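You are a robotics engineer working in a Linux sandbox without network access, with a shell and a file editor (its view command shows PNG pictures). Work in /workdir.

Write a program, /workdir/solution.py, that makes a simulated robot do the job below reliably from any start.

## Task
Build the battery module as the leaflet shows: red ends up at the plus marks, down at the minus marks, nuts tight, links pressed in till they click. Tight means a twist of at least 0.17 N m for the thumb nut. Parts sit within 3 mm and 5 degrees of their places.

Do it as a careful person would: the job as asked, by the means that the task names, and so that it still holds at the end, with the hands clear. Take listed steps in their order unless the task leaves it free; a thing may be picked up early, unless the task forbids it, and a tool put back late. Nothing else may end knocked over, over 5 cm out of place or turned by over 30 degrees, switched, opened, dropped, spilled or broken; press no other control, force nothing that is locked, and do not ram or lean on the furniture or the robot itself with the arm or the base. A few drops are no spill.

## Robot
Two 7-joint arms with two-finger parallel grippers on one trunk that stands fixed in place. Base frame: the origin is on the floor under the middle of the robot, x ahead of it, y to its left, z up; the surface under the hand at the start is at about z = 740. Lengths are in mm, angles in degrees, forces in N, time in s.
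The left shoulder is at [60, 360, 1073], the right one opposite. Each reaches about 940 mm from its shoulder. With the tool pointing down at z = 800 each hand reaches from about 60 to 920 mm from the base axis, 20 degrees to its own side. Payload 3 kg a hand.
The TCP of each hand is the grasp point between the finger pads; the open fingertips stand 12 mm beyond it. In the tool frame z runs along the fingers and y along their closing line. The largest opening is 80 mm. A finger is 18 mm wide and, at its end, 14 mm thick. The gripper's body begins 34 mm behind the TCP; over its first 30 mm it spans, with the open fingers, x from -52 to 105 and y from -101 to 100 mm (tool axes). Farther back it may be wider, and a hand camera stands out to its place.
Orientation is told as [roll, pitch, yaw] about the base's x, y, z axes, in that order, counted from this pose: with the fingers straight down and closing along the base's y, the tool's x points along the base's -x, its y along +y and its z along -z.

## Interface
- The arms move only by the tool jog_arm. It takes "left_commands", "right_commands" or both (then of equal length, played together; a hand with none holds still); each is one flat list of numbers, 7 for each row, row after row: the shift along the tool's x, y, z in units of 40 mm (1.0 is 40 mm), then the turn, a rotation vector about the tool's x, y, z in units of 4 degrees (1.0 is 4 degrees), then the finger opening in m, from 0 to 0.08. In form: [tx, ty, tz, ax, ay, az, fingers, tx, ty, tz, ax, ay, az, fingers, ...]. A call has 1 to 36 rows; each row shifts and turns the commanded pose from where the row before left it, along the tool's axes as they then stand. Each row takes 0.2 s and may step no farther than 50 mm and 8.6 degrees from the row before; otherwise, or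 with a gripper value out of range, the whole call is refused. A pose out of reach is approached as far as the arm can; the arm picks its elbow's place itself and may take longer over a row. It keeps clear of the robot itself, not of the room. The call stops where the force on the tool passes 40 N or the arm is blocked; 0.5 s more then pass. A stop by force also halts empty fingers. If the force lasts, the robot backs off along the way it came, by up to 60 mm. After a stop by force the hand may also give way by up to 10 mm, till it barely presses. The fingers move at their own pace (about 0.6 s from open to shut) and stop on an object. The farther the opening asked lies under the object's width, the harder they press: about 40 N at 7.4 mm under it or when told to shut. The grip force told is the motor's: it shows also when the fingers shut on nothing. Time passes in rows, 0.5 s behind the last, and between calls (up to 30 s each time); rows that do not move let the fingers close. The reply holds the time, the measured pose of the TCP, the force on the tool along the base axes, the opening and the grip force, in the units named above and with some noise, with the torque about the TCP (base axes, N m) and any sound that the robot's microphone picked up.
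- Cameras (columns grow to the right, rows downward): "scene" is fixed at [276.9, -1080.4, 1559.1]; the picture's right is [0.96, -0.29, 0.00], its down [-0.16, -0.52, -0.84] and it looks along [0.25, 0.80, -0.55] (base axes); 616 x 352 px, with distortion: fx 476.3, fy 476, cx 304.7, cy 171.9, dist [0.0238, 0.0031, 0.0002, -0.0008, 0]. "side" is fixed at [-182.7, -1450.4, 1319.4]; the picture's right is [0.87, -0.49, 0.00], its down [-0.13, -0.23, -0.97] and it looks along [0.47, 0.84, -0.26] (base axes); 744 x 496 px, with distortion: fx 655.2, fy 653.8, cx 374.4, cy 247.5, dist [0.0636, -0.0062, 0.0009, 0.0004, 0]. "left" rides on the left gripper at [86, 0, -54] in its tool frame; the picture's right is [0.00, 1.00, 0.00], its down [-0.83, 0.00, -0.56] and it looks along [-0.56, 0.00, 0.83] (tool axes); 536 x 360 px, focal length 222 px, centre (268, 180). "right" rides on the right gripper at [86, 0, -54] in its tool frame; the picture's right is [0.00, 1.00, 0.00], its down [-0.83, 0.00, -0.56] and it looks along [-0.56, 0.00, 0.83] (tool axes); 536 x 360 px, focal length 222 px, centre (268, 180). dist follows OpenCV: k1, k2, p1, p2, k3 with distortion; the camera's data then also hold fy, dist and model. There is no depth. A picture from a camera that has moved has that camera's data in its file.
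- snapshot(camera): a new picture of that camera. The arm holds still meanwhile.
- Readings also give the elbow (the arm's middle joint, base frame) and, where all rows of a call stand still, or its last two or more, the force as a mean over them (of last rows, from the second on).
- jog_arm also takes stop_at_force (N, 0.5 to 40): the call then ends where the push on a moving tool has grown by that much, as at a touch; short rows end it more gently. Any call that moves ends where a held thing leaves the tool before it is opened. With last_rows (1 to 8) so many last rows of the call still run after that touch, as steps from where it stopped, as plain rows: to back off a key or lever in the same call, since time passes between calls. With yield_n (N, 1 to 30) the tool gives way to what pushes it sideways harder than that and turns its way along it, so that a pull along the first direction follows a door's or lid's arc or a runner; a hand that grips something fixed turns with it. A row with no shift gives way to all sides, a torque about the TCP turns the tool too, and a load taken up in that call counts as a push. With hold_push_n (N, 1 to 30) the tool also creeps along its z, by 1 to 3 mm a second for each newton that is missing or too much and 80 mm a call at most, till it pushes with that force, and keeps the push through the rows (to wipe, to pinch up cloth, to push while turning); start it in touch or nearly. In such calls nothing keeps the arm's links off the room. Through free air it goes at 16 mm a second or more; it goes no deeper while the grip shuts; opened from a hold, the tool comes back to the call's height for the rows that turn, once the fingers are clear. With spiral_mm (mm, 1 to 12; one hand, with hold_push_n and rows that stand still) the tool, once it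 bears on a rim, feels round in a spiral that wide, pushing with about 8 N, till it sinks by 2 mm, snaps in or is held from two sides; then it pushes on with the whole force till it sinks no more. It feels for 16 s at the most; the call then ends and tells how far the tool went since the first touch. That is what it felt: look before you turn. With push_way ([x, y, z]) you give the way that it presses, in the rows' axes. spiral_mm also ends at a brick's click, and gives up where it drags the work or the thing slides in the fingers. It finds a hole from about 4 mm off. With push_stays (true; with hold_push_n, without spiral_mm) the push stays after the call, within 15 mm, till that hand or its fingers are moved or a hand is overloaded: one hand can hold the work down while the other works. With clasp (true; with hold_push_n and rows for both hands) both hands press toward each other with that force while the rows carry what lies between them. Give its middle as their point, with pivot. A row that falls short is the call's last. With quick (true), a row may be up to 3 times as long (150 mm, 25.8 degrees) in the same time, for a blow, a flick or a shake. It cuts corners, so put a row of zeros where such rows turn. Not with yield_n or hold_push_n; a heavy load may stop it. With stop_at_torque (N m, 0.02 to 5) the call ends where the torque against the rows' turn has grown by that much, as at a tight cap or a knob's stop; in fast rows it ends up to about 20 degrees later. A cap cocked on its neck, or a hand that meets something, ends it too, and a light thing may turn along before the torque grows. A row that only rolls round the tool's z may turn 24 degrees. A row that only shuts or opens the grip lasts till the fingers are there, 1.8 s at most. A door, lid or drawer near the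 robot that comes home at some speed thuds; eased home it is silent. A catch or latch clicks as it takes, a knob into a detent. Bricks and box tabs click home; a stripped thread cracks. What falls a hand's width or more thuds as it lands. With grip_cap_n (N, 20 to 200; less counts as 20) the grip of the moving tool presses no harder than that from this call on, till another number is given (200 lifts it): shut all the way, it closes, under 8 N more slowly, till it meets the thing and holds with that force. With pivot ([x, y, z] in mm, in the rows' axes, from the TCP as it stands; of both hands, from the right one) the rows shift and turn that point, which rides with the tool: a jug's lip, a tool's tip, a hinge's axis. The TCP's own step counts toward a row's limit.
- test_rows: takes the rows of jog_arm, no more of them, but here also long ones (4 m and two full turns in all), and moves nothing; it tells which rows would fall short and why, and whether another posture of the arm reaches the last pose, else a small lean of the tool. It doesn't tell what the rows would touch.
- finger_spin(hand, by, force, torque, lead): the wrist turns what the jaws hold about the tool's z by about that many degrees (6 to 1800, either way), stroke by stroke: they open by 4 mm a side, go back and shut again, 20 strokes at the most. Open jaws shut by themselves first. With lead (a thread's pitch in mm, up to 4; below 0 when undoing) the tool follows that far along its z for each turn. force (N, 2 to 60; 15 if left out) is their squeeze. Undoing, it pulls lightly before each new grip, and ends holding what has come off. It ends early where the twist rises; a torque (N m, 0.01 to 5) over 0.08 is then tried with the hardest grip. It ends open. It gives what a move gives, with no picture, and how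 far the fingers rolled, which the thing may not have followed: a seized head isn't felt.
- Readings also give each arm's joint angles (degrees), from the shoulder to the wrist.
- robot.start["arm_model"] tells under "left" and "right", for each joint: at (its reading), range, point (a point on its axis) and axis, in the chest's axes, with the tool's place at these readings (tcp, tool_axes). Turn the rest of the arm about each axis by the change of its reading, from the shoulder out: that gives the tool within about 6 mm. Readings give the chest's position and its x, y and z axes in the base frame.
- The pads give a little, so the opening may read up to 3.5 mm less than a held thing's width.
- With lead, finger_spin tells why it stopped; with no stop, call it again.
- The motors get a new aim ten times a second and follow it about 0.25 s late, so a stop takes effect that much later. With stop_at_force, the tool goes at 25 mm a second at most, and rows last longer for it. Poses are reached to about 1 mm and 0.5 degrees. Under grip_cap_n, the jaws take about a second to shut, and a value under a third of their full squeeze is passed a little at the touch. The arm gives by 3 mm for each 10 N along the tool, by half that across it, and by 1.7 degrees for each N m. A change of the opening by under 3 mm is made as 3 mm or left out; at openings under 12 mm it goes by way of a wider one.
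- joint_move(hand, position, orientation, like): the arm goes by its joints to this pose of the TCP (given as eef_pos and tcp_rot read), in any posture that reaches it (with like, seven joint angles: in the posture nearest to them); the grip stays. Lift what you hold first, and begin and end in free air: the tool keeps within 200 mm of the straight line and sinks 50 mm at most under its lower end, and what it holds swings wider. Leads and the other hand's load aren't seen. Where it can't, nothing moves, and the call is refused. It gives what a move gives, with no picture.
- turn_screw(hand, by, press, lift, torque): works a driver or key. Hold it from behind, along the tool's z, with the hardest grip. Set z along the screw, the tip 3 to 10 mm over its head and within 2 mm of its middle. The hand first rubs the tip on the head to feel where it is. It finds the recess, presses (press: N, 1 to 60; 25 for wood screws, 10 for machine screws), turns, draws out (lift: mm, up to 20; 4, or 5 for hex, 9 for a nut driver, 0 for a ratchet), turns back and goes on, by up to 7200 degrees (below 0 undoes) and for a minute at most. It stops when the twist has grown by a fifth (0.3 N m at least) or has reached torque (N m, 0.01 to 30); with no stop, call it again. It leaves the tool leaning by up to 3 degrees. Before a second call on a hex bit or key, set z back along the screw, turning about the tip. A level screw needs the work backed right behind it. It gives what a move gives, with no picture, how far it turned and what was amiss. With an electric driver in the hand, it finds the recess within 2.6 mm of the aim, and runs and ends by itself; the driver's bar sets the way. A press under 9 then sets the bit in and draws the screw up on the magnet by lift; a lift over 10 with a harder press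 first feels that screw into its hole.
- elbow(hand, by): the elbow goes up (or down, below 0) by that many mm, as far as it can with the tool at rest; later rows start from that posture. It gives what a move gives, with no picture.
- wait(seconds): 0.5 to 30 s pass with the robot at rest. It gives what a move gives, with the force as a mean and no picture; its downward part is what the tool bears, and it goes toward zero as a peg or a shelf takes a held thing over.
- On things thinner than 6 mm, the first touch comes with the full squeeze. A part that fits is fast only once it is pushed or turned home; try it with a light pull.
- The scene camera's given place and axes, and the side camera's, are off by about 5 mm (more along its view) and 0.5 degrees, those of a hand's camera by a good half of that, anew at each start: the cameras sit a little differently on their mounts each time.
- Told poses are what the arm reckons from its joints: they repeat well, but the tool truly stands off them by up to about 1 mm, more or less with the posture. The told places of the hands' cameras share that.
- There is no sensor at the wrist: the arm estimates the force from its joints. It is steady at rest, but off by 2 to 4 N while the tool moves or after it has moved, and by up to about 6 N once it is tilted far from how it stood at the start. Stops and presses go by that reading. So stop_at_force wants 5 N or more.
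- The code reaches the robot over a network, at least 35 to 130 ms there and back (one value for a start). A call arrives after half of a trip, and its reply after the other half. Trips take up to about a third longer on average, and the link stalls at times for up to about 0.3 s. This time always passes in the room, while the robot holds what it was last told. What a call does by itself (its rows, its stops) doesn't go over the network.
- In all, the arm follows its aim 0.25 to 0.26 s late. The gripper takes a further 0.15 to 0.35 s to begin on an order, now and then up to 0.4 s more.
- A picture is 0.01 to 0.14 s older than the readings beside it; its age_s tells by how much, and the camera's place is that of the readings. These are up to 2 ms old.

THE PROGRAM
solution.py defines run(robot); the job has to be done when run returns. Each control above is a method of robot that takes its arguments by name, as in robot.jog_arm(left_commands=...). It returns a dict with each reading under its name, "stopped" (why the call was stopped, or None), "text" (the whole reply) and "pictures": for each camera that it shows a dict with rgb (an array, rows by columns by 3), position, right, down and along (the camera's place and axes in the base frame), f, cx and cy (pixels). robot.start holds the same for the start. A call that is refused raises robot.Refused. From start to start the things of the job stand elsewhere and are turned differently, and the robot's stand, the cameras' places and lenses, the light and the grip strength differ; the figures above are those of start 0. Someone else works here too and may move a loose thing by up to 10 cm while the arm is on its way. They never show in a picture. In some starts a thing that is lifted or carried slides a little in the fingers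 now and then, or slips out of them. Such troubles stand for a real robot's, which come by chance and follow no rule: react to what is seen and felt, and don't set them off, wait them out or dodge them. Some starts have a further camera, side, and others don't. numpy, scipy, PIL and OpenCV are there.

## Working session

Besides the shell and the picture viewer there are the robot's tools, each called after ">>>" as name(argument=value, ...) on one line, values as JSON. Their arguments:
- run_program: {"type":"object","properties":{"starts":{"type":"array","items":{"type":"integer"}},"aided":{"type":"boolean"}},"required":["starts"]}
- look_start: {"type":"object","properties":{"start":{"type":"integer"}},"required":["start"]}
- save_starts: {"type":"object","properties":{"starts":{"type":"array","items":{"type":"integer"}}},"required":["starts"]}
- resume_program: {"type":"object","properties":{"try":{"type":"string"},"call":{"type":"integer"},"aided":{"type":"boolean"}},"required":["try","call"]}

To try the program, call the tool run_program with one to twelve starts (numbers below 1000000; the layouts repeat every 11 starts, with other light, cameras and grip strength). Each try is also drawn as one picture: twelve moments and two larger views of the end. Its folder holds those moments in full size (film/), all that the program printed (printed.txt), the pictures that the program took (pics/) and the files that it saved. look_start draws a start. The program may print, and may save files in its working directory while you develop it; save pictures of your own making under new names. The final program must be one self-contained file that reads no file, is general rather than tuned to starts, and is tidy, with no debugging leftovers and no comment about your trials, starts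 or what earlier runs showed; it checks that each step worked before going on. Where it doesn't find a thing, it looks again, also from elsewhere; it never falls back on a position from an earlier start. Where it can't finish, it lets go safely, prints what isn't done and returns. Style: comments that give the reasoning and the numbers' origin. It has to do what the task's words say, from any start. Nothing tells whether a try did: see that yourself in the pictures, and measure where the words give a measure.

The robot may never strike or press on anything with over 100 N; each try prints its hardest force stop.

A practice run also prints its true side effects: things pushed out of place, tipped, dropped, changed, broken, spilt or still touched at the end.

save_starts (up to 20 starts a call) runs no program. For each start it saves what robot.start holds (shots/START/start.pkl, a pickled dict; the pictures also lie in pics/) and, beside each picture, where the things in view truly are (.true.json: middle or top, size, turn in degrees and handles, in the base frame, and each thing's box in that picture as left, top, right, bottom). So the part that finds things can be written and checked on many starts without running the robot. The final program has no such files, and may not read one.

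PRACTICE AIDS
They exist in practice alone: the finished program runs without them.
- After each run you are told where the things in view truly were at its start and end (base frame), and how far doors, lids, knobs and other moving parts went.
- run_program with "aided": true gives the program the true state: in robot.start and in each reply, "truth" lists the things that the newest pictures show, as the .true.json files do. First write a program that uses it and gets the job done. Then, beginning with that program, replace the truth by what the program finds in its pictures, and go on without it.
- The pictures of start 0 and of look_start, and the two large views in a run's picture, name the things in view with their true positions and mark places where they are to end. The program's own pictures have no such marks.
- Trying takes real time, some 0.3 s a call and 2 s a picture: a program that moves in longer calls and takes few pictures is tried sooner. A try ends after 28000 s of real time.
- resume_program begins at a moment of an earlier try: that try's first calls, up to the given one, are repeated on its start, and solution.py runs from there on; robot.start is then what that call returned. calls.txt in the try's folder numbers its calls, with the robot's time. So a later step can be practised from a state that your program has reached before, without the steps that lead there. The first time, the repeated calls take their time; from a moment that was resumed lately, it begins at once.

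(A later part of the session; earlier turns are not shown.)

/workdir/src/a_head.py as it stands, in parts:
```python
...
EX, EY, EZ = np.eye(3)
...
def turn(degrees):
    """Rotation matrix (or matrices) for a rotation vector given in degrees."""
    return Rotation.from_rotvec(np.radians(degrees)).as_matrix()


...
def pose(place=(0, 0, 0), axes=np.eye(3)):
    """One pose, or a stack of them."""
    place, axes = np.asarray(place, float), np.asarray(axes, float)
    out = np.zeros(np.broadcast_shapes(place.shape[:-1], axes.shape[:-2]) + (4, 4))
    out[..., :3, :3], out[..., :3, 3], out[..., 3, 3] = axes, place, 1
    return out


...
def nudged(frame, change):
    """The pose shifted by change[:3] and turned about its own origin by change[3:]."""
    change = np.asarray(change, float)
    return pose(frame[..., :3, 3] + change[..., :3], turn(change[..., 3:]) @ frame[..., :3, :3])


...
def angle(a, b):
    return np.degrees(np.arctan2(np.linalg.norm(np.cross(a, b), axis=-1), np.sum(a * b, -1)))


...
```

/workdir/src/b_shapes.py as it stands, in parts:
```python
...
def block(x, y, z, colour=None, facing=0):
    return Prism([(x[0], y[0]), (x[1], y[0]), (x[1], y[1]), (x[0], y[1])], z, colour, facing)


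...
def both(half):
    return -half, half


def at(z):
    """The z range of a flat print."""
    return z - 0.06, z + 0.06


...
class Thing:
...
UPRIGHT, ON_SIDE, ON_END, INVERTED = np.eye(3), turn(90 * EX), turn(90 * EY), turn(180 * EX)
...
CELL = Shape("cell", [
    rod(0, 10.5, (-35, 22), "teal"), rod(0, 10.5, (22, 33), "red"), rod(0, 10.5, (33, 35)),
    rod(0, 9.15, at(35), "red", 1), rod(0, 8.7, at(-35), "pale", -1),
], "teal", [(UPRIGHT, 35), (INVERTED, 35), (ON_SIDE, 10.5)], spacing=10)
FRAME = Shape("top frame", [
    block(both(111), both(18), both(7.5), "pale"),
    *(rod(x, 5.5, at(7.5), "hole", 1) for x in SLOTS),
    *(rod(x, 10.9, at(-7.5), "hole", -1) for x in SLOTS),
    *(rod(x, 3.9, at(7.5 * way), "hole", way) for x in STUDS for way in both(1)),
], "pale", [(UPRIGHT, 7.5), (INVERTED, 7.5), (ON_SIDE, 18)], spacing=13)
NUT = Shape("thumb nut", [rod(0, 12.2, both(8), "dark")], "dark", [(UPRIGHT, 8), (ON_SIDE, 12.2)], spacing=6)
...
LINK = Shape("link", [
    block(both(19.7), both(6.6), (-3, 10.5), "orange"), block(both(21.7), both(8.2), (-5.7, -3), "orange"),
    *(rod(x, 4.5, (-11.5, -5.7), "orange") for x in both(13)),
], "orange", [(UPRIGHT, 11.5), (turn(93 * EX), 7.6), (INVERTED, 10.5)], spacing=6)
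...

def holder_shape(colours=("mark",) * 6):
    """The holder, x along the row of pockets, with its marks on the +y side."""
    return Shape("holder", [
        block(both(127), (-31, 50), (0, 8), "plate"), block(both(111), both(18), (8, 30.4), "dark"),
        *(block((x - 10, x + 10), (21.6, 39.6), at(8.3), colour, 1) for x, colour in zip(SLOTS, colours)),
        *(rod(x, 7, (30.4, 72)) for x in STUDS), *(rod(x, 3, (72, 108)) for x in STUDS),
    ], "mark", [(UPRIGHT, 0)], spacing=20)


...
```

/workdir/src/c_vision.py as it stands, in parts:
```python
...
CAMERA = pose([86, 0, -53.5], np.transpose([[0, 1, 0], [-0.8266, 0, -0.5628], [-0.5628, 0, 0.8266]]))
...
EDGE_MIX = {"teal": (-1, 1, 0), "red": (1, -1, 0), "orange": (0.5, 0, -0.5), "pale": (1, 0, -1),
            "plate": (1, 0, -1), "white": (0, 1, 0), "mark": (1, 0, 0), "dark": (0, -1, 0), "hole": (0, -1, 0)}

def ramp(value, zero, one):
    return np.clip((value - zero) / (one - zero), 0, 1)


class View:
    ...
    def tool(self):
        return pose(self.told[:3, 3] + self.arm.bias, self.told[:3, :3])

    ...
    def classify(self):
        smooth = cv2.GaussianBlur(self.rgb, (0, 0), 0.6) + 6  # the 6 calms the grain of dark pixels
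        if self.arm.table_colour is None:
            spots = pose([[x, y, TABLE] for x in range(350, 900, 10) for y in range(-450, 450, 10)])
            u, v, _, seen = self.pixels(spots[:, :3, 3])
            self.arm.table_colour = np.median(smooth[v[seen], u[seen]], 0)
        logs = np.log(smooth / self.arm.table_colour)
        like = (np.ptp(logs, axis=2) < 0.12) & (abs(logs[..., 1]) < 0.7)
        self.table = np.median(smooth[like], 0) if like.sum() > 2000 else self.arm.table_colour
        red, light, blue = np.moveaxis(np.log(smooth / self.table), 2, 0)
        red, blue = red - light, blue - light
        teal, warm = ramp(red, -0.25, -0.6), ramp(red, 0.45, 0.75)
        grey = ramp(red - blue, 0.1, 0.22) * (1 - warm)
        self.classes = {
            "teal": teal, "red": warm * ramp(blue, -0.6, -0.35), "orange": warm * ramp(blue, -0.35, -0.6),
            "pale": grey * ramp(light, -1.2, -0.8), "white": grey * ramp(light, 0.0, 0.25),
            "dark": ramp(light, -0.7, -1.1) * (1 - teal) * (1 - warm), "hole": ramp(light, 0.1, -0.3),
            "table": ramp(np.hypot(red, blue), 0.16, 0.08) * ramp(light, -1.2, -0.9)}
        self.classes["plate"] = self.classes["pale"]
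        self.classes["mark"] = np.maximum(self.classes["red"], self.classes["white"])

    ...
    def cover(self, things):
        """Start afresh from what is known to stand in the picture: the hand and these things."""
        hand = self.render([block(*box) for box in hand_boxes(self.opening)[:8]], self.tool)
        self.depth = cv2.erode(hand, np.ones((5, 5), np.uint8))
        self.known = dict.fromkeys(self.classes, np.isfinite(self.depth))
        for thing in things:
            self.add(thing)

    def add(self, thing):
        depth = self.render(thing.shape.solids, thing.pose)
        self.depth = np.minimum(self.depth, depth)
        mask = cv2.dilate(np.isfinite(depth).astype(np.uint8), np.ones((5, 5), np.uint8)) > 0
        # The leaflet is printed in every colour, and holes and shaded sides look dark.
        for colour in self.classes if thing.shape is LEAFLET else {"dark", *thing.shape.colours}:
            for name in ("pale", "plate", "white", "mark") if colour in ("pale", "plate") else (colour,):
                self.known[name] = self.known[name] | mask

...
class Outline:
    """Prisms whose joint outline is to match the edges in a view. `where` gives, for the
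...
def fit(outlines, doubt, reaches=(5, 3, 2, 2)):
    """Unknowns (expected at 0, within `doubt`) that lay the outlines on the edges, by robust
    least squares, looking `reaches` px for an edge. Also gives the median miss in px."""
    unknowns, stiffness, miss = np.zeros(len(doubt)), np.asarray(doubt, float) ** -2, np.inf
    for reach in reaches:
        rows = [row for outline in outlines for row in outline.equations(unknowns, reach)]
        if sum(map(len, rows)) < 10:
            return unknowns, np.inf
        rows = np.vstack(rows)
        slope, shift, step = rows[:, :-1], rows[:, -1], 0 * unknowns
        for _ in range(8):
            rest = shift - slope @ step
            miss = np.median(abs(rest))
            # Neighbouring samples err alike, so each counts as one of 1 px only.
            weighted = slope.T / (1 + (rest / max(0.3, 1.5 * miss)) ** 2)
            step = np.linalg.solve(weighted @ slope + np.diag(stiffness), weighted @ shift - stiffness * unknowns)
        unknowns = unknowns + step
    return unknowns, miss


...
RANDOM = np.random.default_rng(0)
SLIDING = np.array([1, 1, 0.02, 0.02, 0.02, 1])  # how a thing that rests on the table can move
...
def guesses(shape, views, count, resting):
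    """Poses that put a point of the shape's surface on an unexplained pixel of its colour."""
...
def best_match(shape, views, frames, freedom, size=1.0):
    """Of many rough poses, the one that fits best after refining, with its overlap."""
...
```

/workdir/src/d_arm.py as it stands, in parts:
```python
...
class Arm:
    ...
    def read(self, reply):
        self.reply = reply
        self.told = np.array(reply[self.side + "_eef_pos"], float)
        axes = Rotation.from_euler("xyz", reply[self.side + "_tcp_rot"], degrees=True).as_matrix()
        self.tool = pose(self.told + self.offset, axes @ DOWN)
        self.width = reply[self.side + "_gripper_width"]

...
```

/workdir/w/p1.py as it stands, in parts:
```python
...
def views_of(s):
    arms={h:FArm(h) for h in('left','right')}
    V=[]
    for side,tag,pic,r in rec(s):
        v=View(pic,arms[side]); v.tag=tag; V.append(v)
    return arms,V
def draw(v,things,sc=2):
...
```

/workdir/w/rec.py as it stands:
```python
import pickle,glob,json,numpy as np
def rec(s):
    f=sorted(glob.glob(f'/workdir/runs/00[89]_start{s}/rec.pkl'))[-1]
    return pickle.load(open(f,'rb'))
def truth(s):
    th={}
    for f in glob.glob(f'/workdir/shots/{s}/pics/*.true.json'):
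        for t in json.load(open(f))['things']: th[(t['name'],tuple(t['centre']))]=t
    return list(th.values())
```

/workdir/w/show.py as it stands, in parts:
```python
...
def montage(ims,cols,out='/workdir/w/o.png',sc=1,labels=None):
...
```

View /workdir/w/o.png

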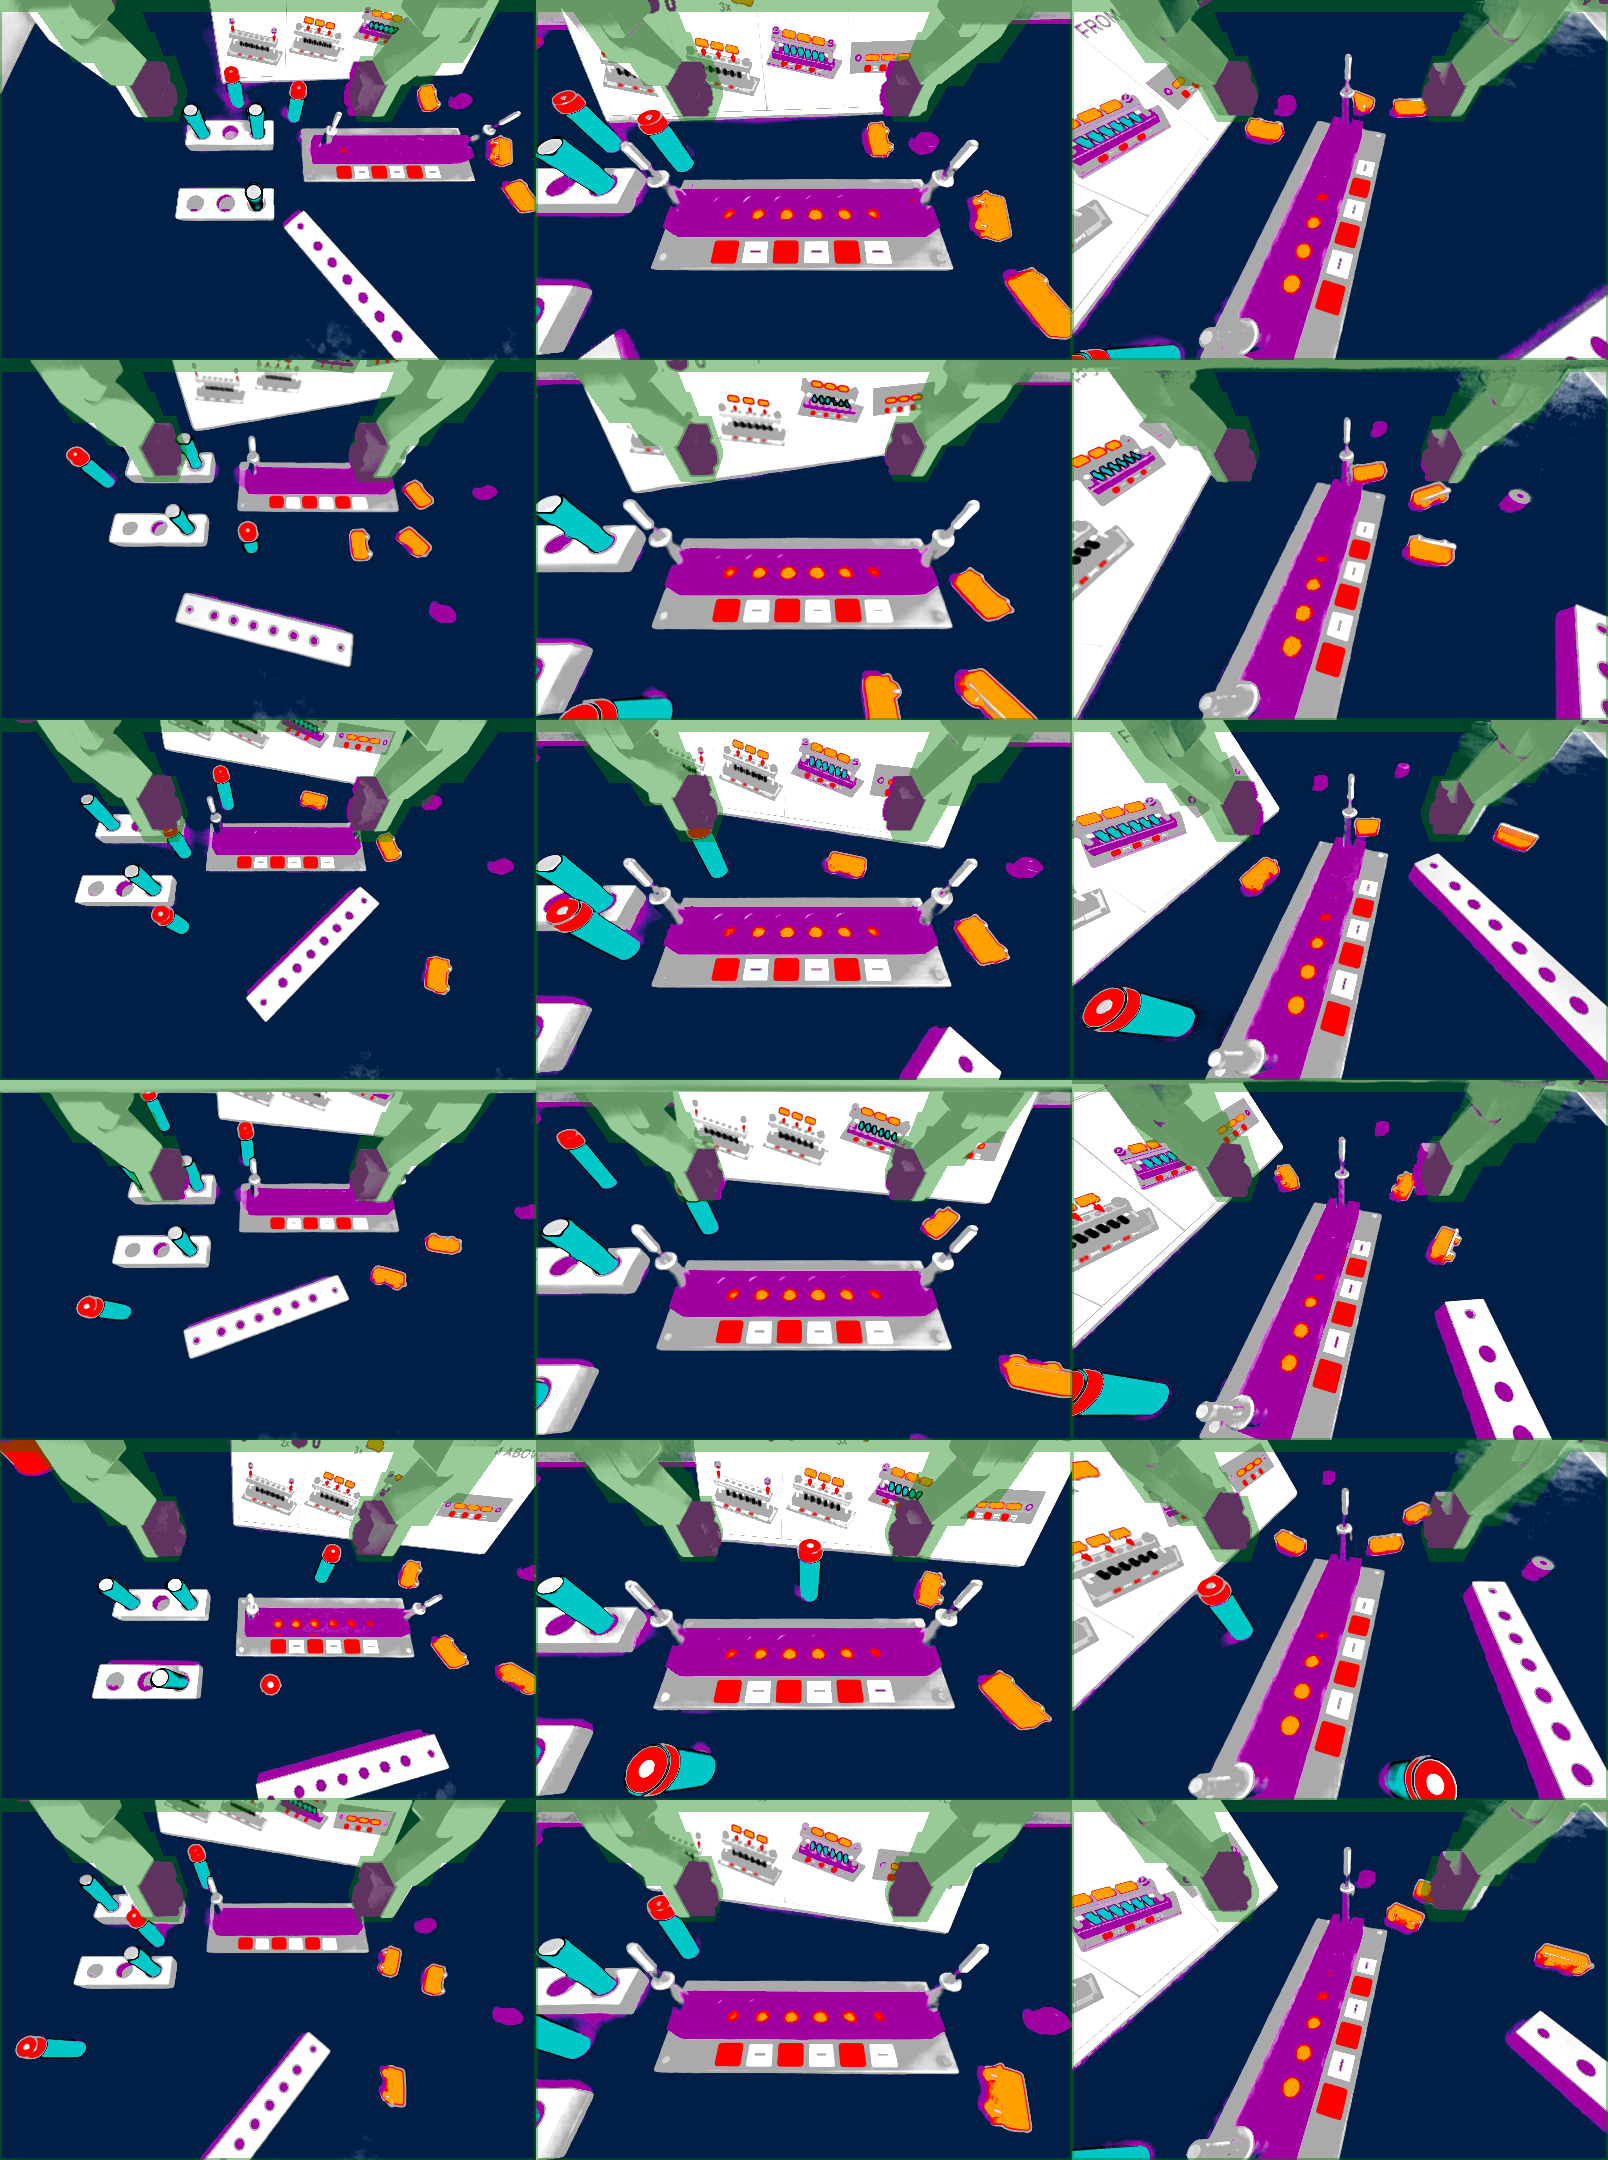

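```bash
cd /workdir && python3 - <<'EOF'
import re
p='src/c_vision.py'; s=open(p).read()
s=s.replace('''"pale": grey * ramp(light, -1.2, -0.8), "white": grey * ramp(light, 0.0, 0.25),''','''"grey": grey, "pale": grey * ramp(light, -0.9, -0.6), "white": grey * ramp(light, 0.0, 0.25),''')
s=s.replace('''        self.classes["plate"] = self.classes["pale"]\n''','')
s=s.replace('"plate": (1, 0, -1)','"grey": (1, 0, -1)')
s=s.replace('''("pale", "plate", "white", "mark") if colour in ("pale", "plate") else''','''("pale", "grey", "white", "mark") if colour in ("pale", "grey") else''')
s+='''
def find(shape, views, count=1):
    """Up to `count` things of a shape, best first. Things at rest on the table are looked for
    first; what a poor match then leaves open may lean on something or stand on it."""
    found, failures = [], 0
    while len(found) < count and failures < 3:
        quality, frame = 0.0, None
        for resting in (True, False) if shape in PARTS else (True,):
            frames = guesses(shape, views, 2500, resting)
            if frame is not None:
                frames = np.vstack([frames, nudged(frame, 6 * RANDOM.normal(size=(100, 6)))])
            if len(frames):
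                other = best_match(shape, views, frames, SLIDING if resting else np.ones(6))
                if other[0] > quality + 0.05:
                    quality, frame = other
            if quality > 0.8:
                break
        DBG(shape.name,round(quality,2),None if frame is None else (frame[:3,3].round(1),round(angle(frame[:3,2],EZ))),resting)
        if quality < 0.55:
            failures += 1
            continue
        found.append(Thing(shape, frame))
        for view in views:
            view.add(found[-1])
    return found


def pad_outlines(view, mount):
    """The outer edges of the black finger pads: the one thing in view that rides with the tool."""
    def where(x):
        return nudged(CAMERA, mount(x))

    outlines = []
    for way in both(1):
        gap = view.opening / 2
        front = block(at(PAD[0]), sorted(way * np.array([gap + 1, gap + PAD[1]])), (-4, PAD[2]), "dark")
        top = block((PAD[3], 8), sorted(way * np.array([gap + 1, gap + PAD[4]])), at(PAD[5]), "dark")
        for face, end in ((front, -1), (top, 1)):
            outlines.append(Outline(view, [face], where,
                                    sides=lambda n, way=way, end=end: (way * n[:, 0] > 0.3) | (end * n[:, 1] > 0.95)))
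    return outlines
'''
open(p,'w').write(s)
p='src/b_shapes.py'; s=open(p).read()
s=s.replace('both(7.5), "pale")','both(7.5), "grey")').replace('''], "pale", [(UPRIGHT, 7.5)''','''], "grey", [(UPRIGHT, 7.5)''').replace('(0, 8), "plate")','(0, 8), "pale")')
s=s.replace('''

def holder_shape''','''PARTS = {CELL: 6, FRAME: 1, NUT: 2, LINK: 3}
PAD = [8.73, 9.3, 10.54, -8.11, 7.94, -4.7]


def holder_shape''')
open(p,'w').write(s)
EOF
cat > w/p2.py <<'EOF'
exec(open('/workdir/w/p1.py').read())
DBG=print
HOLD={0: (720.0, -100.0), 1: (670.0, 50.0), 2: (720.0, 50.0), 3: (770.0, 0.0), 4: (670.0, 0.0), 5: (770.0, 50.0), 6: (670.0, -100.0), 7: (670.0, -100.0), 8: (770.0, 0.0), 9: (670.0, 0.0), 10: (770.0, 50.0)}
HS=holder_shape(('white','red')*3)
out=[]
for s in range(11):
    arms,V=views_of(s)
    H=pose([*HOLD[s],740],turn(90*EZ))
    for h,a in arms.items():
        vs=[v for v in V if v.arm is a]
        m0,miss=fit(pad_outlines(vs[0],lambda x:x),[2,2,2,.4,.4,.4],(14,10,6,4,3,2,2))
        a.mount=m0
        for v in vs: v.cover([])
        res=[]
        for pads in (0,1):
            def mk(v): return lambda x: np.linalg.inv(nudged(H,[*x[6:9],0,0,x[9]]))@v.tool@nudged(CAMERA,m0+x[:6])
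            O=[Outline(v,[p for p in HS.prisms if p.facing],mk(v),merge=False) for v in vs]
            if pads:
                for v in vs[-2:]: O+=pad_outlines(v,lambda x:m0+x[:6])
            x,ms=fit(O,[2,2,2,.5,.5,.5,5,5,2,2],(5,3,2,2))
            res.append(np.r_[m0+x[:6],x[6:],ms])
        print(s,h[0],m0,'|',res[0],'|',res[1]); out.append(np.r_[m0,res[0],res[1]])
out=np.array(out); print(out.mean(0),out.std(0),sep='\n'); d=out[:,:6]-out[:,6:12]; print(d.mean(0),d.std(0))
EOF
time python3 w/p2.py
```

```text
0 l [ 0.28 -3.24 -0.58  0.02 -0.    0.24] | [ 0.04 -4.69 -1.22 -0.39  0.1  -0.32  0.15 -0.58  0.02 -0.02  0.13] | [ 0.15 -4.77 -0.59 -0.41  0.07 -0.33  0.14 -0.58 -0.58 -0.01  0.13]
0 r [ 1.54 -0.18 -1.4   0.14 -0.01 -0.15] | [ 1.75 -0.85 -1.88  0.02 -0.11 -0.55 -0.09  0.22  0.07  0.03  0.13] | [ 1.67 -1.1  -1.28 -0.05 -0.1  -0.53 -0.09  0.21 -0.4   0.01  0.14]
1 l [ 1.42 -0.   -1.59 -0.14 -0.    0.06] | [ 1.02 -0.38 -1.84 -0.25  0.17 -0.26 -0.3  -0.57 -0.28  0.08  0.14] | [ 1.24 -0.8  -1.78 -0.34  0.14 -0.27 -0.31 -0.58 -0.63  0.12  0.15]
1 r [ 1.17 -0.39 -2.5   0.16 -0.13 -0.1 ] | [ 0.84 -1.04 -2.88  0.17 -0.33 -0.53 -0.16 -0.42  0.48 -0.02  0.18] | [ 1.17 -1.07 -2.07  0.16 -0.39 -0.51 -0.19 -0.41 -0.28 -0.02  0.2 ]
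2 l [ 1.76 -0.15  1.15 -0.08  0.12 -0.01] | [ 1.39  0.16  0.98 -0.18  0.14  0.11 -0.69  0.28 -0.1   0.    0.19] | [ 1.72 -0.14  1.29 -0.23  0.08  0.08 -0.73  0.29 -0.53  0.06  0.2 ]
2 r [ 2.65 -0.41  0.92 -0.07  0.15  0.04] | [ 2.6  -0.21  0.83 -0.02 -0.1   0.07 -0.45 -0.57 -0.47 -0.06  0.16] | [ 2.88 -0.26  1.42 -0.03 -0.16  0.1  -0.47 -0.58 -0.98 -0.07  0.16]
3 l [ 1.87 -1.15 -1.61 -0.09 -0.05  0.14] | [ 0.12  0.26 -1.88  0.33  0.36 -0.02  0.88 -0.05 -0.37 -0.06  0.34] | [ 1.54 -1.26 -1.68 -0.07  0.05  0.01  0.78 -0.02 -0.73 -0.04  0.39]
3 r [ 0.16 -0.75 -3.12 -0.02 -0.16  0.03] | [-0.89 -1.32 -3.42 -0.12  0.16 -0.18  0.43 -0.35 -0.18 -0.01  0.26] | [-0.18 -1.2  -3.36 -0.07 -0.   -0.19  0.38 -0.31 -0.09  0.05  0.25]
4 l [ 1.12 -1.02  0.59 -0.4   0.13  0.33] | [ 0.16 -0.88 -0.3   0.06 -0.6   0.11  1.28  3.16  4.21  0.39  0.26] | [ 0.53 -1.28  2.36 -0.   -0.67  0.06  1.17  3.18  1.53  0.46  0.3 ]
4 r [ 0.42  2.32  1.48  0.02  0.11 -0.19] | [ 0.09  2.87  1.15  0.18  0.17  0.   -0.62 -0.03 -0.08  0.05  0.14] | [ 0.32  2.87  1.51  0.18  0.13  0.01 -0.64 -0.03 -0.42  0.05  0.14]
5 l [ 3.27 -1.66 -0.02  0.25  0.1  -0.03] | [ 4.08 -1.86 -0.41  0.18 -0.24 -0.15 -1.04 -0.8   0.06 -0.    0.12] | [ 3.74 -1.96  0.31  0.19 -0.16 -0.19 -1.01 -0.82 -0.81  0.07  0.16]
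5 r [ 1.77  2.6  -1.07 -0.22  0.03 -0.09] | [ 1.8   2.63 -1.19 -0.24 -0.1  -0.21 -0.28  0.26  0.04  0.01  0.11] | [ 1.89  2.35 -0.79 -0.29 -0.13 -0.21 -0.28  0.28 -0.15  0.08  0.13]
6 l [ 2.12 -0.45 -2.17  0.12 -0.07 -0.01] | [ 1.86 -0.88 -2.39  0.03 -0.14 -0.15 -0.24  0.65 -0.22 -0.03  0.19] | [ 2.17 -0.88 -1.92  0.02 -0.22 -0.16 -0.26  0.66 -0.57 -0.04  0.19]
6 r [-1.12  0.36  4.03 -0.33  0.18  0.13] | [-0.67  0.6   5.13 -0.2  -0.35  0.05 -0.29  0.15 -0.97  0.17  0.16] | [-0.68  0.46  4.89 -0.28 -0.37  0.15 -0.29  0.12 -0.53  0.07  0.15]
7 l [ 2.63 -0.33 -3.24  0.02 -0.1   0.07] | [ 1.87 -0.81 -4.13 -0.14  0.19 -0.13 -0.51  0.83  0.14 -0.05  0.17] | [ 2.36 -0.97 -3.5  -0.2   0.07 -0.12 -0.54  0.85 -0.33 -0.07  0.17]
7 r [-3.67  3.18  2.68  0.04  0.01 -0.38] | [-4.38  3.16  2.26  0.07  0.01 -0.39 -0.61  0.21 -0.06 -0.05  0.24] | [-3.6   3.17  2.99  0.08 -0.17 -0.4  -0.64  0.25 -0.62 -0.03  0.24]
8 l [ 3.06  0.63 -4.69  0.03 -0.18 -0.02] | [ 2.36  0.28 -4.94 -0.07  0.17  0.13  0.29  0.07 -0.8  -0.    0.21] | [ 2.55  0.72 -5.08  0.01  0.11  0.12  0.3   0.1  -0.27 -0.04  0.23]
8 r [ 3.51 -3.63 -3.01 -0.05 -0.04  0.3 ] | [ 3.55 -4.66 -3.13 -0.34 -0.2   0.04 -0.47  0.28 -0.65  0.13  0.13] | [ 3.71 -4.46 -2.7  -0.3  -0.23  0.05 -0.48  0.29 -1.13  0.11  0.13]
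9 l [ 0.38  0.39 -0.49 -0.16  0.01  0.06] | [ 0.48  0.42 -0.82 -0.05 -0.04 -0.09 -0.6   1.5  -0.63  0.01  0.13] | [ 0.51  0.26 -0.37 -0.09 -0.05 -0.09 -0.61  1.5  -1.18  0.01  0.14]
9 r [ 0.21 -1.1   3.01 -0.11  0.13  0.19] | [ 0.07 -1.46  2.65 -0.28 -0.13  0.16 -0.43  0.65  1.11  0.05  0.16] | [ 0.44 -1.29  3.59 -0.23 -0.22  0.17 -0.45  0.65  0.19  0.05  0.17]
10 l [-0.46 -0.25 -0.08  0.11 -0.05 -0.07] | [-0.48 -0.51  0.04  0.03 -0.15 -0.07 -0.75 -0.27 -0.12 -0.06  0.23] | [-0.36 -0.37  0.14  0.06 -0.18 -0.08 -0.75 -0.27 -0.09 -0.06  0.2 ]
10 r [-3.17  0.32  4.9  -0.24  0.17  0.17] | [-3.17 -0.03  4.67 -0.28 -0.03  0.19 -0.33  0.69  0.23  0.01  0.12] | [-2.93  0.34  5.25 -0.2  -0.08  0.2  -0.34  0.67 -0.52 -0.06  0.13]
[ 0.95 -0.22 -0.31 -0.05  0.02  0.03  0.66 -0.42 -0.58 -0.07 -0.05 -0.1  -0.22  0.24  0.07  0.03  0.18  0.95 -0.53 -0.06 -0.09 -0.11 -0.1  -0.24  0.25 -0.41  0.03  0.19]
[1.82 1.56 2.43 0.16 0.11 0.16 1.91 1.88 2.59 0.19 0.22 0.21 0.53 0.83 1.   0.1  0.06 1.79 1.86 2.68 0.17 0.19 0.21 0.51 0.84 0.54 0.11 0.06]
[0.29 0.2  0.27 0.02 0.06 0.13] [0.54 0.57 0.38 0.19 0.27 0.19]
real	0m14.849s
user	0m22.130s
sys	0m0.668s
```

```bash
cd /workdir && cat > w/p3.py <<'EOF'
exec(open('/workdir/w/p2.py').read().split('out=[]')[0])
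ims=[]
for s,h in ((4,'left'),(3,'left')):
    arms,V=views_of(s); a=arms[h]
    H=pose([*HOLD[s],740],turn(90*EZ))
    vs=[v for v in V if v.arm is a]
    a.mount,miss=fit(pad_outlines(vs[0],lambda x:x),[2,2,2,.4,.4,.4],(14,10,6,4,3,2,2))
    for v in vs[-3:]: ims.append(draw(v,[Thing(HS,H)],2)[150:700,150:950])
montage(ims,3,sc=.8)
EOF
python3 w/p3.py
```

```text
(no output)
```

View /workdir/w/o.png

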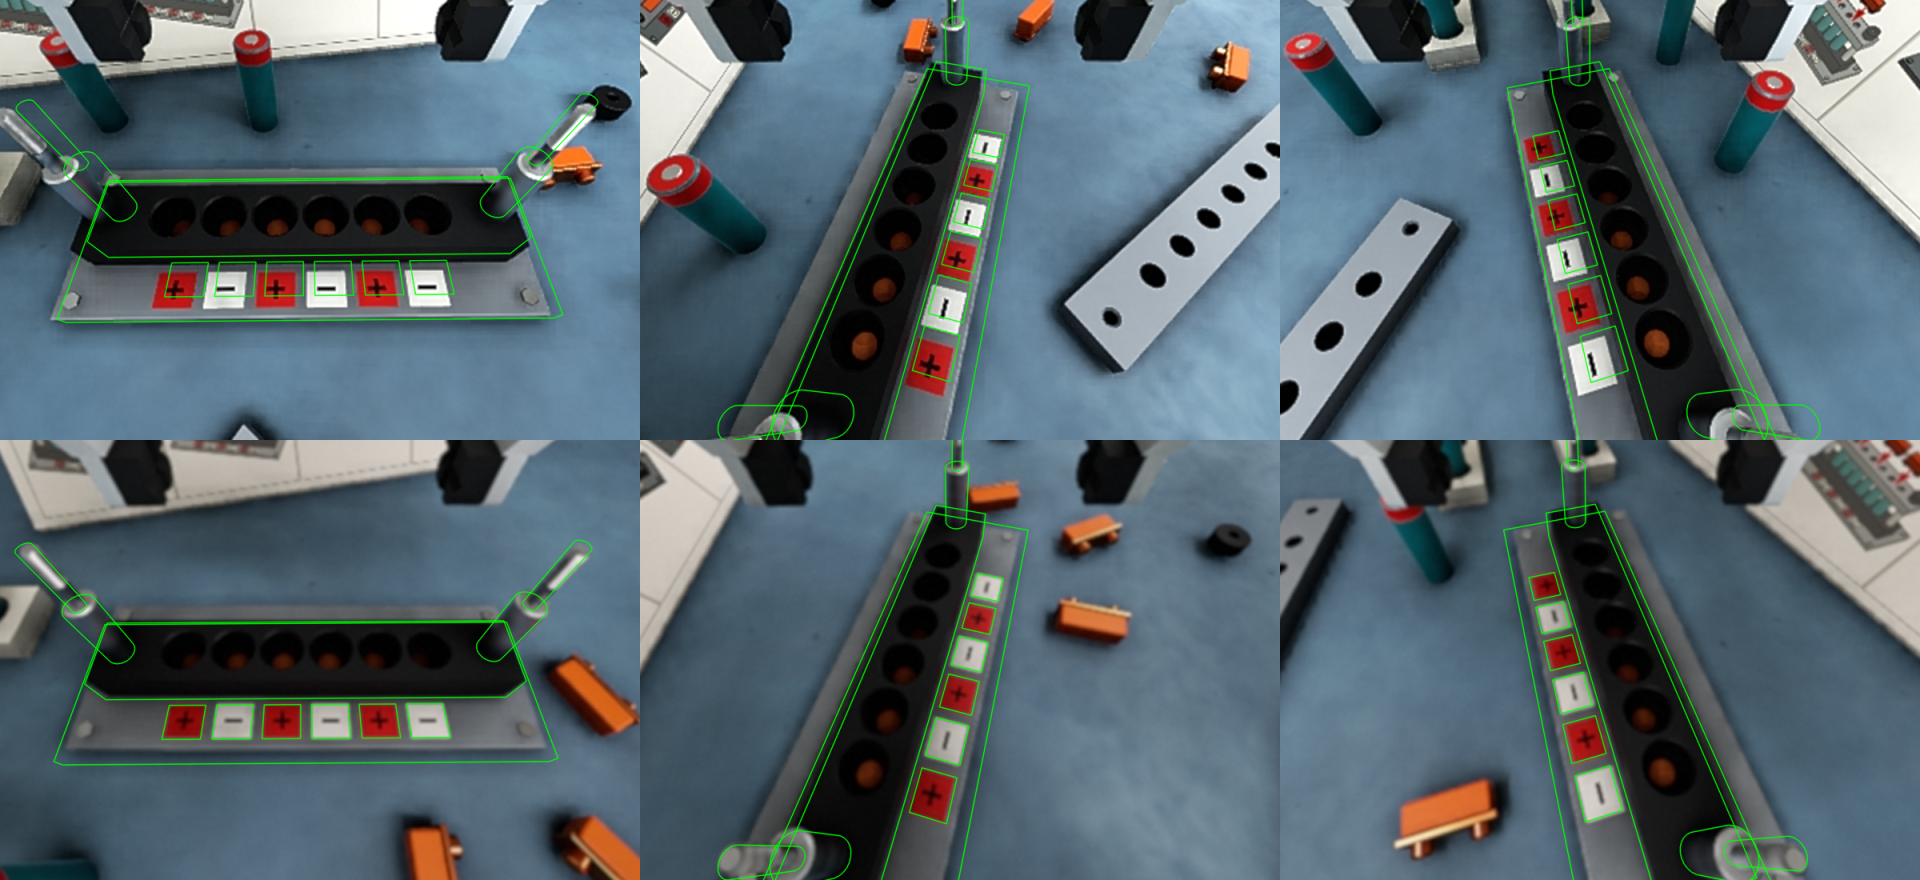

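```bash
cd /workdir && cat > w/p3.py <<'EOF'
exec(open('/workdir/w/p2.py').read().split('out=[]')[0])
for s in range(11):
    arms,V=views_of(s); R=rec(s)
    H=pose([*HOLD[s],740],turn(90*EZ))
    for h,a in arms.items():
        vs=[(v,r[3]) for v,r in zip(V,R) if v.arm is a]
        a.mount,miss=fit(pad_outlines(vs[0][0],lambda x:x),[2,2,2,.4,.4,.4],(14,10,6,4,3,2,2))
        print(s,h,'cam-reading',np.mean([v.told[:3,3]-r[h+'_eef_pos'] for v,r in vs],0), vs[-1][1]['chest position'])
        if s==4:
          for v,r in vs:
            v.cover([])
            x,ms=fit([Outline(v,[p for p in HS.prisms if p.facing],lambda x:np.linalg.inv(nudged(H,[*x[:2],0,0,0,x[2]]))@v.camera,merge=False)],[10,10,2],(9,6,4,3,2))
            print('   ',v.tag,v.told[:3,3],v.told[:3,3]-r[h+'_eef_pos'],x,ms)
EOF
python3 w/p3.py
```

```text
0 left cam-reading [ 0.27 -0.74  0.09] [-0.0, 0.0, 1072.9]
0 right cam-reading [ 0.22 -0.06  0.02] [-0.0, 0.0, 1072.9]
1 left cam-reading [-0.62 -0.53 -0.03] [-0.1, 0.1, 1072.9]
1 right cam-reading [ 0.04 -0.47  0.01] [-0.1, 0.1, 1072.9]
2 left cam-reading [-0.59  0.19 -0.16] [-0.0, -0.2, 1073.0]
2 right cam-reading [ 0.01 -0.41 -0.13] [-0.0, -0.2, 1073.0]
3 left cam-reading [ 0.58 -0.84 -0.28] [0.1, -0.2, 1072.8]
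3 right cam-reading [ 0.3  -0.09  0.04] [0.1, -0.2, 1072.8]
4 left cam-reading [-0.93  0.25 -0.27] [-0.1, -0.1, 1073.0]
    start [ 571.13  290.45 1129.1 ] [-1.07  0.25 -0.2 ] [-6.94  6.11 -0.15] 0.11570474847278739
    survey [459.12 329.52 998.98] [-0.98  0.32 -0.22] [-5.22  3.49 -0.47] 0.0803841468232863
    survey [718.81 330.25 979.56] [-0.69  0.25  0.06] [-5.52  3.58  0.16] 0.0981225375405304
    survey [639.77  80.29 980.33] [-0.93 -0.01 -0.27] [-5.11  4.33 -0.04] 0.31137387074606027
    survey [479.52  60.37 979.58] [-1.08  0.27 -0.42] [-4.36  4.72 -0.39] 0.09369591208862374
    holder [668.88  -0.08 884.97] [-0.82 -0.18 -0.43] [-5.67  4.05 -0.01] 0.37107476118339483
    holder [650.03   0.24 884.96] [-0.97  0.64 -0.34] [1.61 5.65 0.07] 0.34949106799222507
    holder [649.58   0.35 885.24] [-0.92  0.45 -0.36] [-6.71 -2.53  0.1 ] 0.3543215391542324
4 right cam-reading [-0.37 -0.32 -0.03] [-0.1, -0.1, 1073.0]
    start [ 623.45 -230.25 1118.12] [-0.45 -0.45 -0.18] [-1.13  1.08  0.25] 0.09217731304730326
    survey [ 459.98 -329.75  999.29] [-0.02 -0.55 -0.21] [-0.48  2.28 -0.09] 0.18432969733118582
    survey [ 719.3  -331.67  979.67] [-0.5  -0.27  0.27] [-1.37  1.2  -0.01] 0.15342208279529912
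    survey [639.46 -80.   979.6 ] [-0.24 -0.3   0.1 ] [-0.81  0.79  0.19] 0.16433076608637467
    survey [479.44 -59.98 979.58] [-0.06 -0.18 -0.22] [-1.1   1.33  0.11] 0.06881142343241835
    holder [669.58  -0.04 885.02] [-0.82 -0.24 -0.18] [-1.02  0.18  0.16] 0.20308799855954654
    holder [650.    -0.24 885.08] [-0.4  -0.64  0.08] [-0.92 -0.05  0.25] 0.12534187439638106
    holder [649.72   0.36 885.32] [-0.48  0.06  0.12] [-0.37  0.36  0.24] 0.1100285848316738
5 left cam-reading [-0.01 -0.77  0.06] [-0.1, -0.1, 1073.0]
5 right cam-reading [ 0.23 -0.23  0.11] [-0.1, -0.1, 1073.0]
6 left cam-reading [ 0.14  0.66 -0.11] [-0.2, 0.1, 1073.1]
6 right cam-reading [-0.33  0.17 -0.14] [-0.2, 0.1, 1073.1]
7 left cam-reading [-0.25  0.75  0.04] [0.0, 0.0, 1072.9]
7 right cam-reading [-0.33  0.01  0.14] [0.0, 0.0, 1072.9]
8 left cam-reading [ 0.74  0.16 -0.14] [0.0, -0.0, 1072.9]
8 right cam-reading [ 0.02  0.26 -0.02] [0.0, -0.0, 1072.9]
9 left cam-reading [-0.44  0.82 -0.13] [-0.0, -0.1, 1072.9]
9 right cam-reading [-0.45 -0.06 -0.08] [-0.0, -0.1, 1072.9]
10 left cam-reading [ 0.41  0.52 -0.03] [0.0, 0.1, 1073.0]
10 right cam-reading [-0.1   0.41  0.15] [0.0, 0.1, 1073.0]
```

```bash
cd /workdir && python3 - <<'EOF'
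p='src/c_vision.py'; s=open(p).read()
s=s.replace('''Also gives the median miss in px."""
    unknowns, stiffness, miss = np.zeros(len(doubt)), np.asarray(doubt, float) ** -2, np.inf''','''Also counts the samples that agree."""
    unknowns, stiffness = np.zeros(len(doubt)), np.asarray(doubt, float) ** -2''')
s=s.replace("            return unknowns, np.inf\n","            return unknowns, 0\n")
s=s.replace('''            miss = np.median(abs(rest))
''','').replace("max(0.3, 1.5 * miss)","max(0.3, 1.5 * np.median(abs(rest)))").replace("    return unknowns, miss\n","    return unknowns, np.sum(abs(rest) < 0.7)\n")
s+='''

def mount_from_pads(views):
    """A first value for how the camera sits off its told place, which may be 8 mm."""
    best = (0, np.zeros(6))
    for start in itertools.product((0, -5, 5), (0, -5, 5), (0,), (0,), (0,), (0,)):
        outlines = [outline for view in views for outline in pad_outlines(view, lambda x: start + x)]
        change, support = fit(outlines, [4, 4, 4, 0.1, 0.1, 0.1], (9, 6, 4, 2))
        best = max(best, (support, start + change), key=lambda pair: pair[0])
    return best[1]
'''
open(p,'w').write(s)
EOF
cat > w/p3.py <<'EOF'
exec(open('/workdir/w/p2.py').read().split('out=[]')[0])
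out=[];PP=[]
P0=np.array(PAD)
for s in range(11):
    arms,V=views_of(s)
    H=pose([*HOLD[s],740],turn(90*EZ))
    for h,a in arms.items():
        vs=[v for v in V if v.arm is a]
        t=time.time(); a.mount=m0=mount_from_pads(vs[:2]); t=time.time()-t
        for v in vs: v.cover([])
        def mk(v): return lambda x: np.linalg.inv(nudged(H,[*x[6:9],0,0,x[9]]))@v.tool@nudged(CAMERA,m0+x[:6])
        O=[Outline(v,[p for p in HS.prisms if p.facing],mk(v),merge=False) for v in vs]
        x,ms=fit(O,[4,4,4,.5,.5,.5,5,5,.2,2],(5,3,2,2))
        m=m0+x[:6]
        O=[]
        for v in vs[1:]: O+=pad_outlines(v,lambda x:m+np.r_[x,0,0,0])
        d,n=fit(O,[2,2,2],(3,2,2))
        print(s,h[0],round(t,1),m0,'|',m,x[6:],ms,'| pads say',d,n); out.append(np.r_[m,x[6:],d])
out=np.array(out); print(out.mean(0),out.std(0),sep='\n')
EOF
time python3 w/p3.py
```

```text
0 l 0.2 [ 0.28 -3.68 -0.58 -0.07  0.    0.04] | [ 0.05 -4.71 -1.23 -0.4   0.1  -0.32] [ 0.15 -0.58  0.   -0.02] 926 | pads say [ 0.1  -0.03  0.57] 569
0 r 0.2 [ 1.61 -0.12 -1.44  0.09  0.   -0.07] | [ 1.75 -0.85 -1.82  0.02 -0.11 -0.55] [-0.09  0.22  0.01  0.03] 1022 | pads say [-0.06 -0.21  0.56] 573
1 l 0.2 [ 1.43  0.06 -1.62 -0.08  0.    0.05] | [ 0.98 -0.37 -2.13 -0.25  0.18 -0.26] [-0.3  -0.57 -0.01  0.07] 1107 | pads say [ 0.26 -0.32  0.26] 561
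1 r 0.2 [ 1.06 -0.43 -2.73  0.1  -0.01 -0.07] | [ 0.85 -1.03 -2.45  0.16 -0.33 -0.52] [-0.16 -0.42  0.02 -0.04] 1083 | pads say [ 0.51 -0.11  0.22] 533
2 l 0.2 [ 1.93 -0.02  1.34 -0.05  0.    0.03] | [ 1.38  0.17  0.89 -0.17  0.14  0.11] [-0.69  0.28 -0.   -0.  ] 1045 | pads say [ 0.43 -0.2   0.3 ] 568
2 r 0.2 [ 2.8  -0.39  1.14 -0.04  0.01  0.02] | [ 2.56 -0.22  0.37 -0.02 -0.09  0.06] [-0.45 -0.56 -0.01 -0.04] 1027 | pads say [ 0.32 -0.08  0.91] 579
3 l 0.2 [ 1.84 -1.29 -1.71 -0.08 -0.    0.05] | [ 0.04  0.29 -2.27  0.34  0.38 -0.01] [ 0.89 -0.05 -0.   -0.06] 942 | pads say [ 1.41 -1.17 -0.03] 411
3 r 0.2 [-0.03 -0.76 -3.39 -0.01 -0.    0.01] | [-0.94 -1.33 -3.63 -0.13  0.17 -0.18] [ 0.43 -0.35 -0.   -0.01] 1002 | pads say [ 0.73  0.09 -0.04] 524
4 l 0.2 [-3.73 -4.33  4.32 -0.05  0.    0.05] | [-3.31 -3.61  3.69  0.03 -0.09  0.44] [-1.34  0.28 -0.   -0.07] 1132 | pads say [-0.29  0.03  0.78] 617
4 r 0.2 [ 0.53  2.63  1.64  0.06  0.   -0.04] | [ 0.09  2.88  1.07  0.18  0.17 -0.  ] [-0.62 -0.03 -0.    0.05] 1156 | pads say [ 0.27 -0.03  0.34] 602
5 l 0.2 [ 3.41 -1.88  0.12  0.14  0.   -0.09] | [ 4.1  -1.87 -0.35  0.18 -0.25 -0.15] [-1.04 -0.8   0.    0.  ] 988 | pads say [-0.42 -0.08  0.86] 567
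5 r 0.2 [ 1.81  3.02 -1.02 -0.07  0.    0.04] | [ 1.81  2.64 -1.16 -0.24 -0.1  -0.21] [-0.28  0.26  0.    0.01] 750 | pads say [ 0.15 -0.27  0.31] 487
6 l 0.2 [ 2.1  -0.59 -2.28  0.06 -0.01 -0.04] | [ 1.84 -0.88 -2.61  0.03 -0.14 -0.15] [-0.24  0.65 -0.01 -0.03] 971 | pads say [0.35 0.08 0.52] 550
6 r 0.2 [-0.95  0.46  4.27 -0.17  0.    0.1 ] | [-0.8   0.57  4.18 -0.2  -0.31  0.03] [-0.28  0.15 -0.05  0.18] 1113 | pads say [ 0.11 -0.23  0.61] 578
7 l 0.2 [ 2.52 -0.48 -3.42 -0.01 -0.    0.  ] | [ 1.84 -0.81 -4.04 -0.14  0.2  -0.13] [-0.51  0.83  0.01 -0.04] 943 | pads say [ 0.46 -0.09  0.31] 543
7 r 0.2 [-3.71  3.79  2.7   0.13  0.   -0.08] | [-4.38  3.15  2.19  0.07  0.01 -0.38] [-0.61  0.21 -0.   -0.05] 1145 | pads say [0.71 0.05 0.49] 607
8 l 0.2 [ 2.89  0.64 -4.97  0.02 -0.01 -0.01] | [ 2.23  0.29 -5.82 -0.08  0.22  0.15] [ 0.29  0.07 -0.01 -0.02] 961 | pads say [0.39 0.47 0.51] 533
8 r 0.2 [ 3.48 -4.12 -3.08 -0.1  -0.    0.06] | [ 3.46 -4.69 -3.81 -0.34 -0.17  0.02] [-0.47  0.28 -0.01  0.14] 960 | pads say [0.18 0.18 1.02] 542
9 l 0.2 [ 0.43  0.48 -0.48 -0.1  -0.    0.06] | [ 0.42  0.44 -1.43 -0.05 -0.03 -0.08] [-0.6   1.5  -0.03 -0.01] 1169 | pads say [ 0.05 -0.14  1.01] 557
9 r 0.2 [ 0.32 -1.32  3.22 -0.12  0.    0.08] | [ 0.19 -1.4   3.72 -0.27 -0.17  0.19] [-0.44  0.64  0.05  0.02] 1150 | pads say [ 0.29  0.11 -0.24] 610
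10 l 0.2 [-0.49 -0.26 -0.16  0.07 -0.   -0.05] | [-0.5  -0.51 -0.09  0.03 -0.14 -0.07] [-0.75 -0.28 -0.   -0.06] 1038 | pads say [0.15 0.16 0.15] 572
10 r 0.2 [-3.    0.27  5.15 -0.17  0.01  0.1 ] | [-3.15 -0.03  4.89 -0.28 -0.04  0.19] [-0.33  0.68  0.01  0.  ] 781 | pads say [0.18 0.31 0.3 ] 533
[ 0.48 -0.54 -0.54 -0.07 -0.02 -0.08 -0.34  0.11 -0.    0.    0.28 -0.07  0.44]
[2.07 2.   2.84 0.19 0.18 0.23 0.47 0.54 0.02 0.06 0.36 0.31 0.33]
real	0m13.702s
user	0m23.043s
sys	0m0.493s
```

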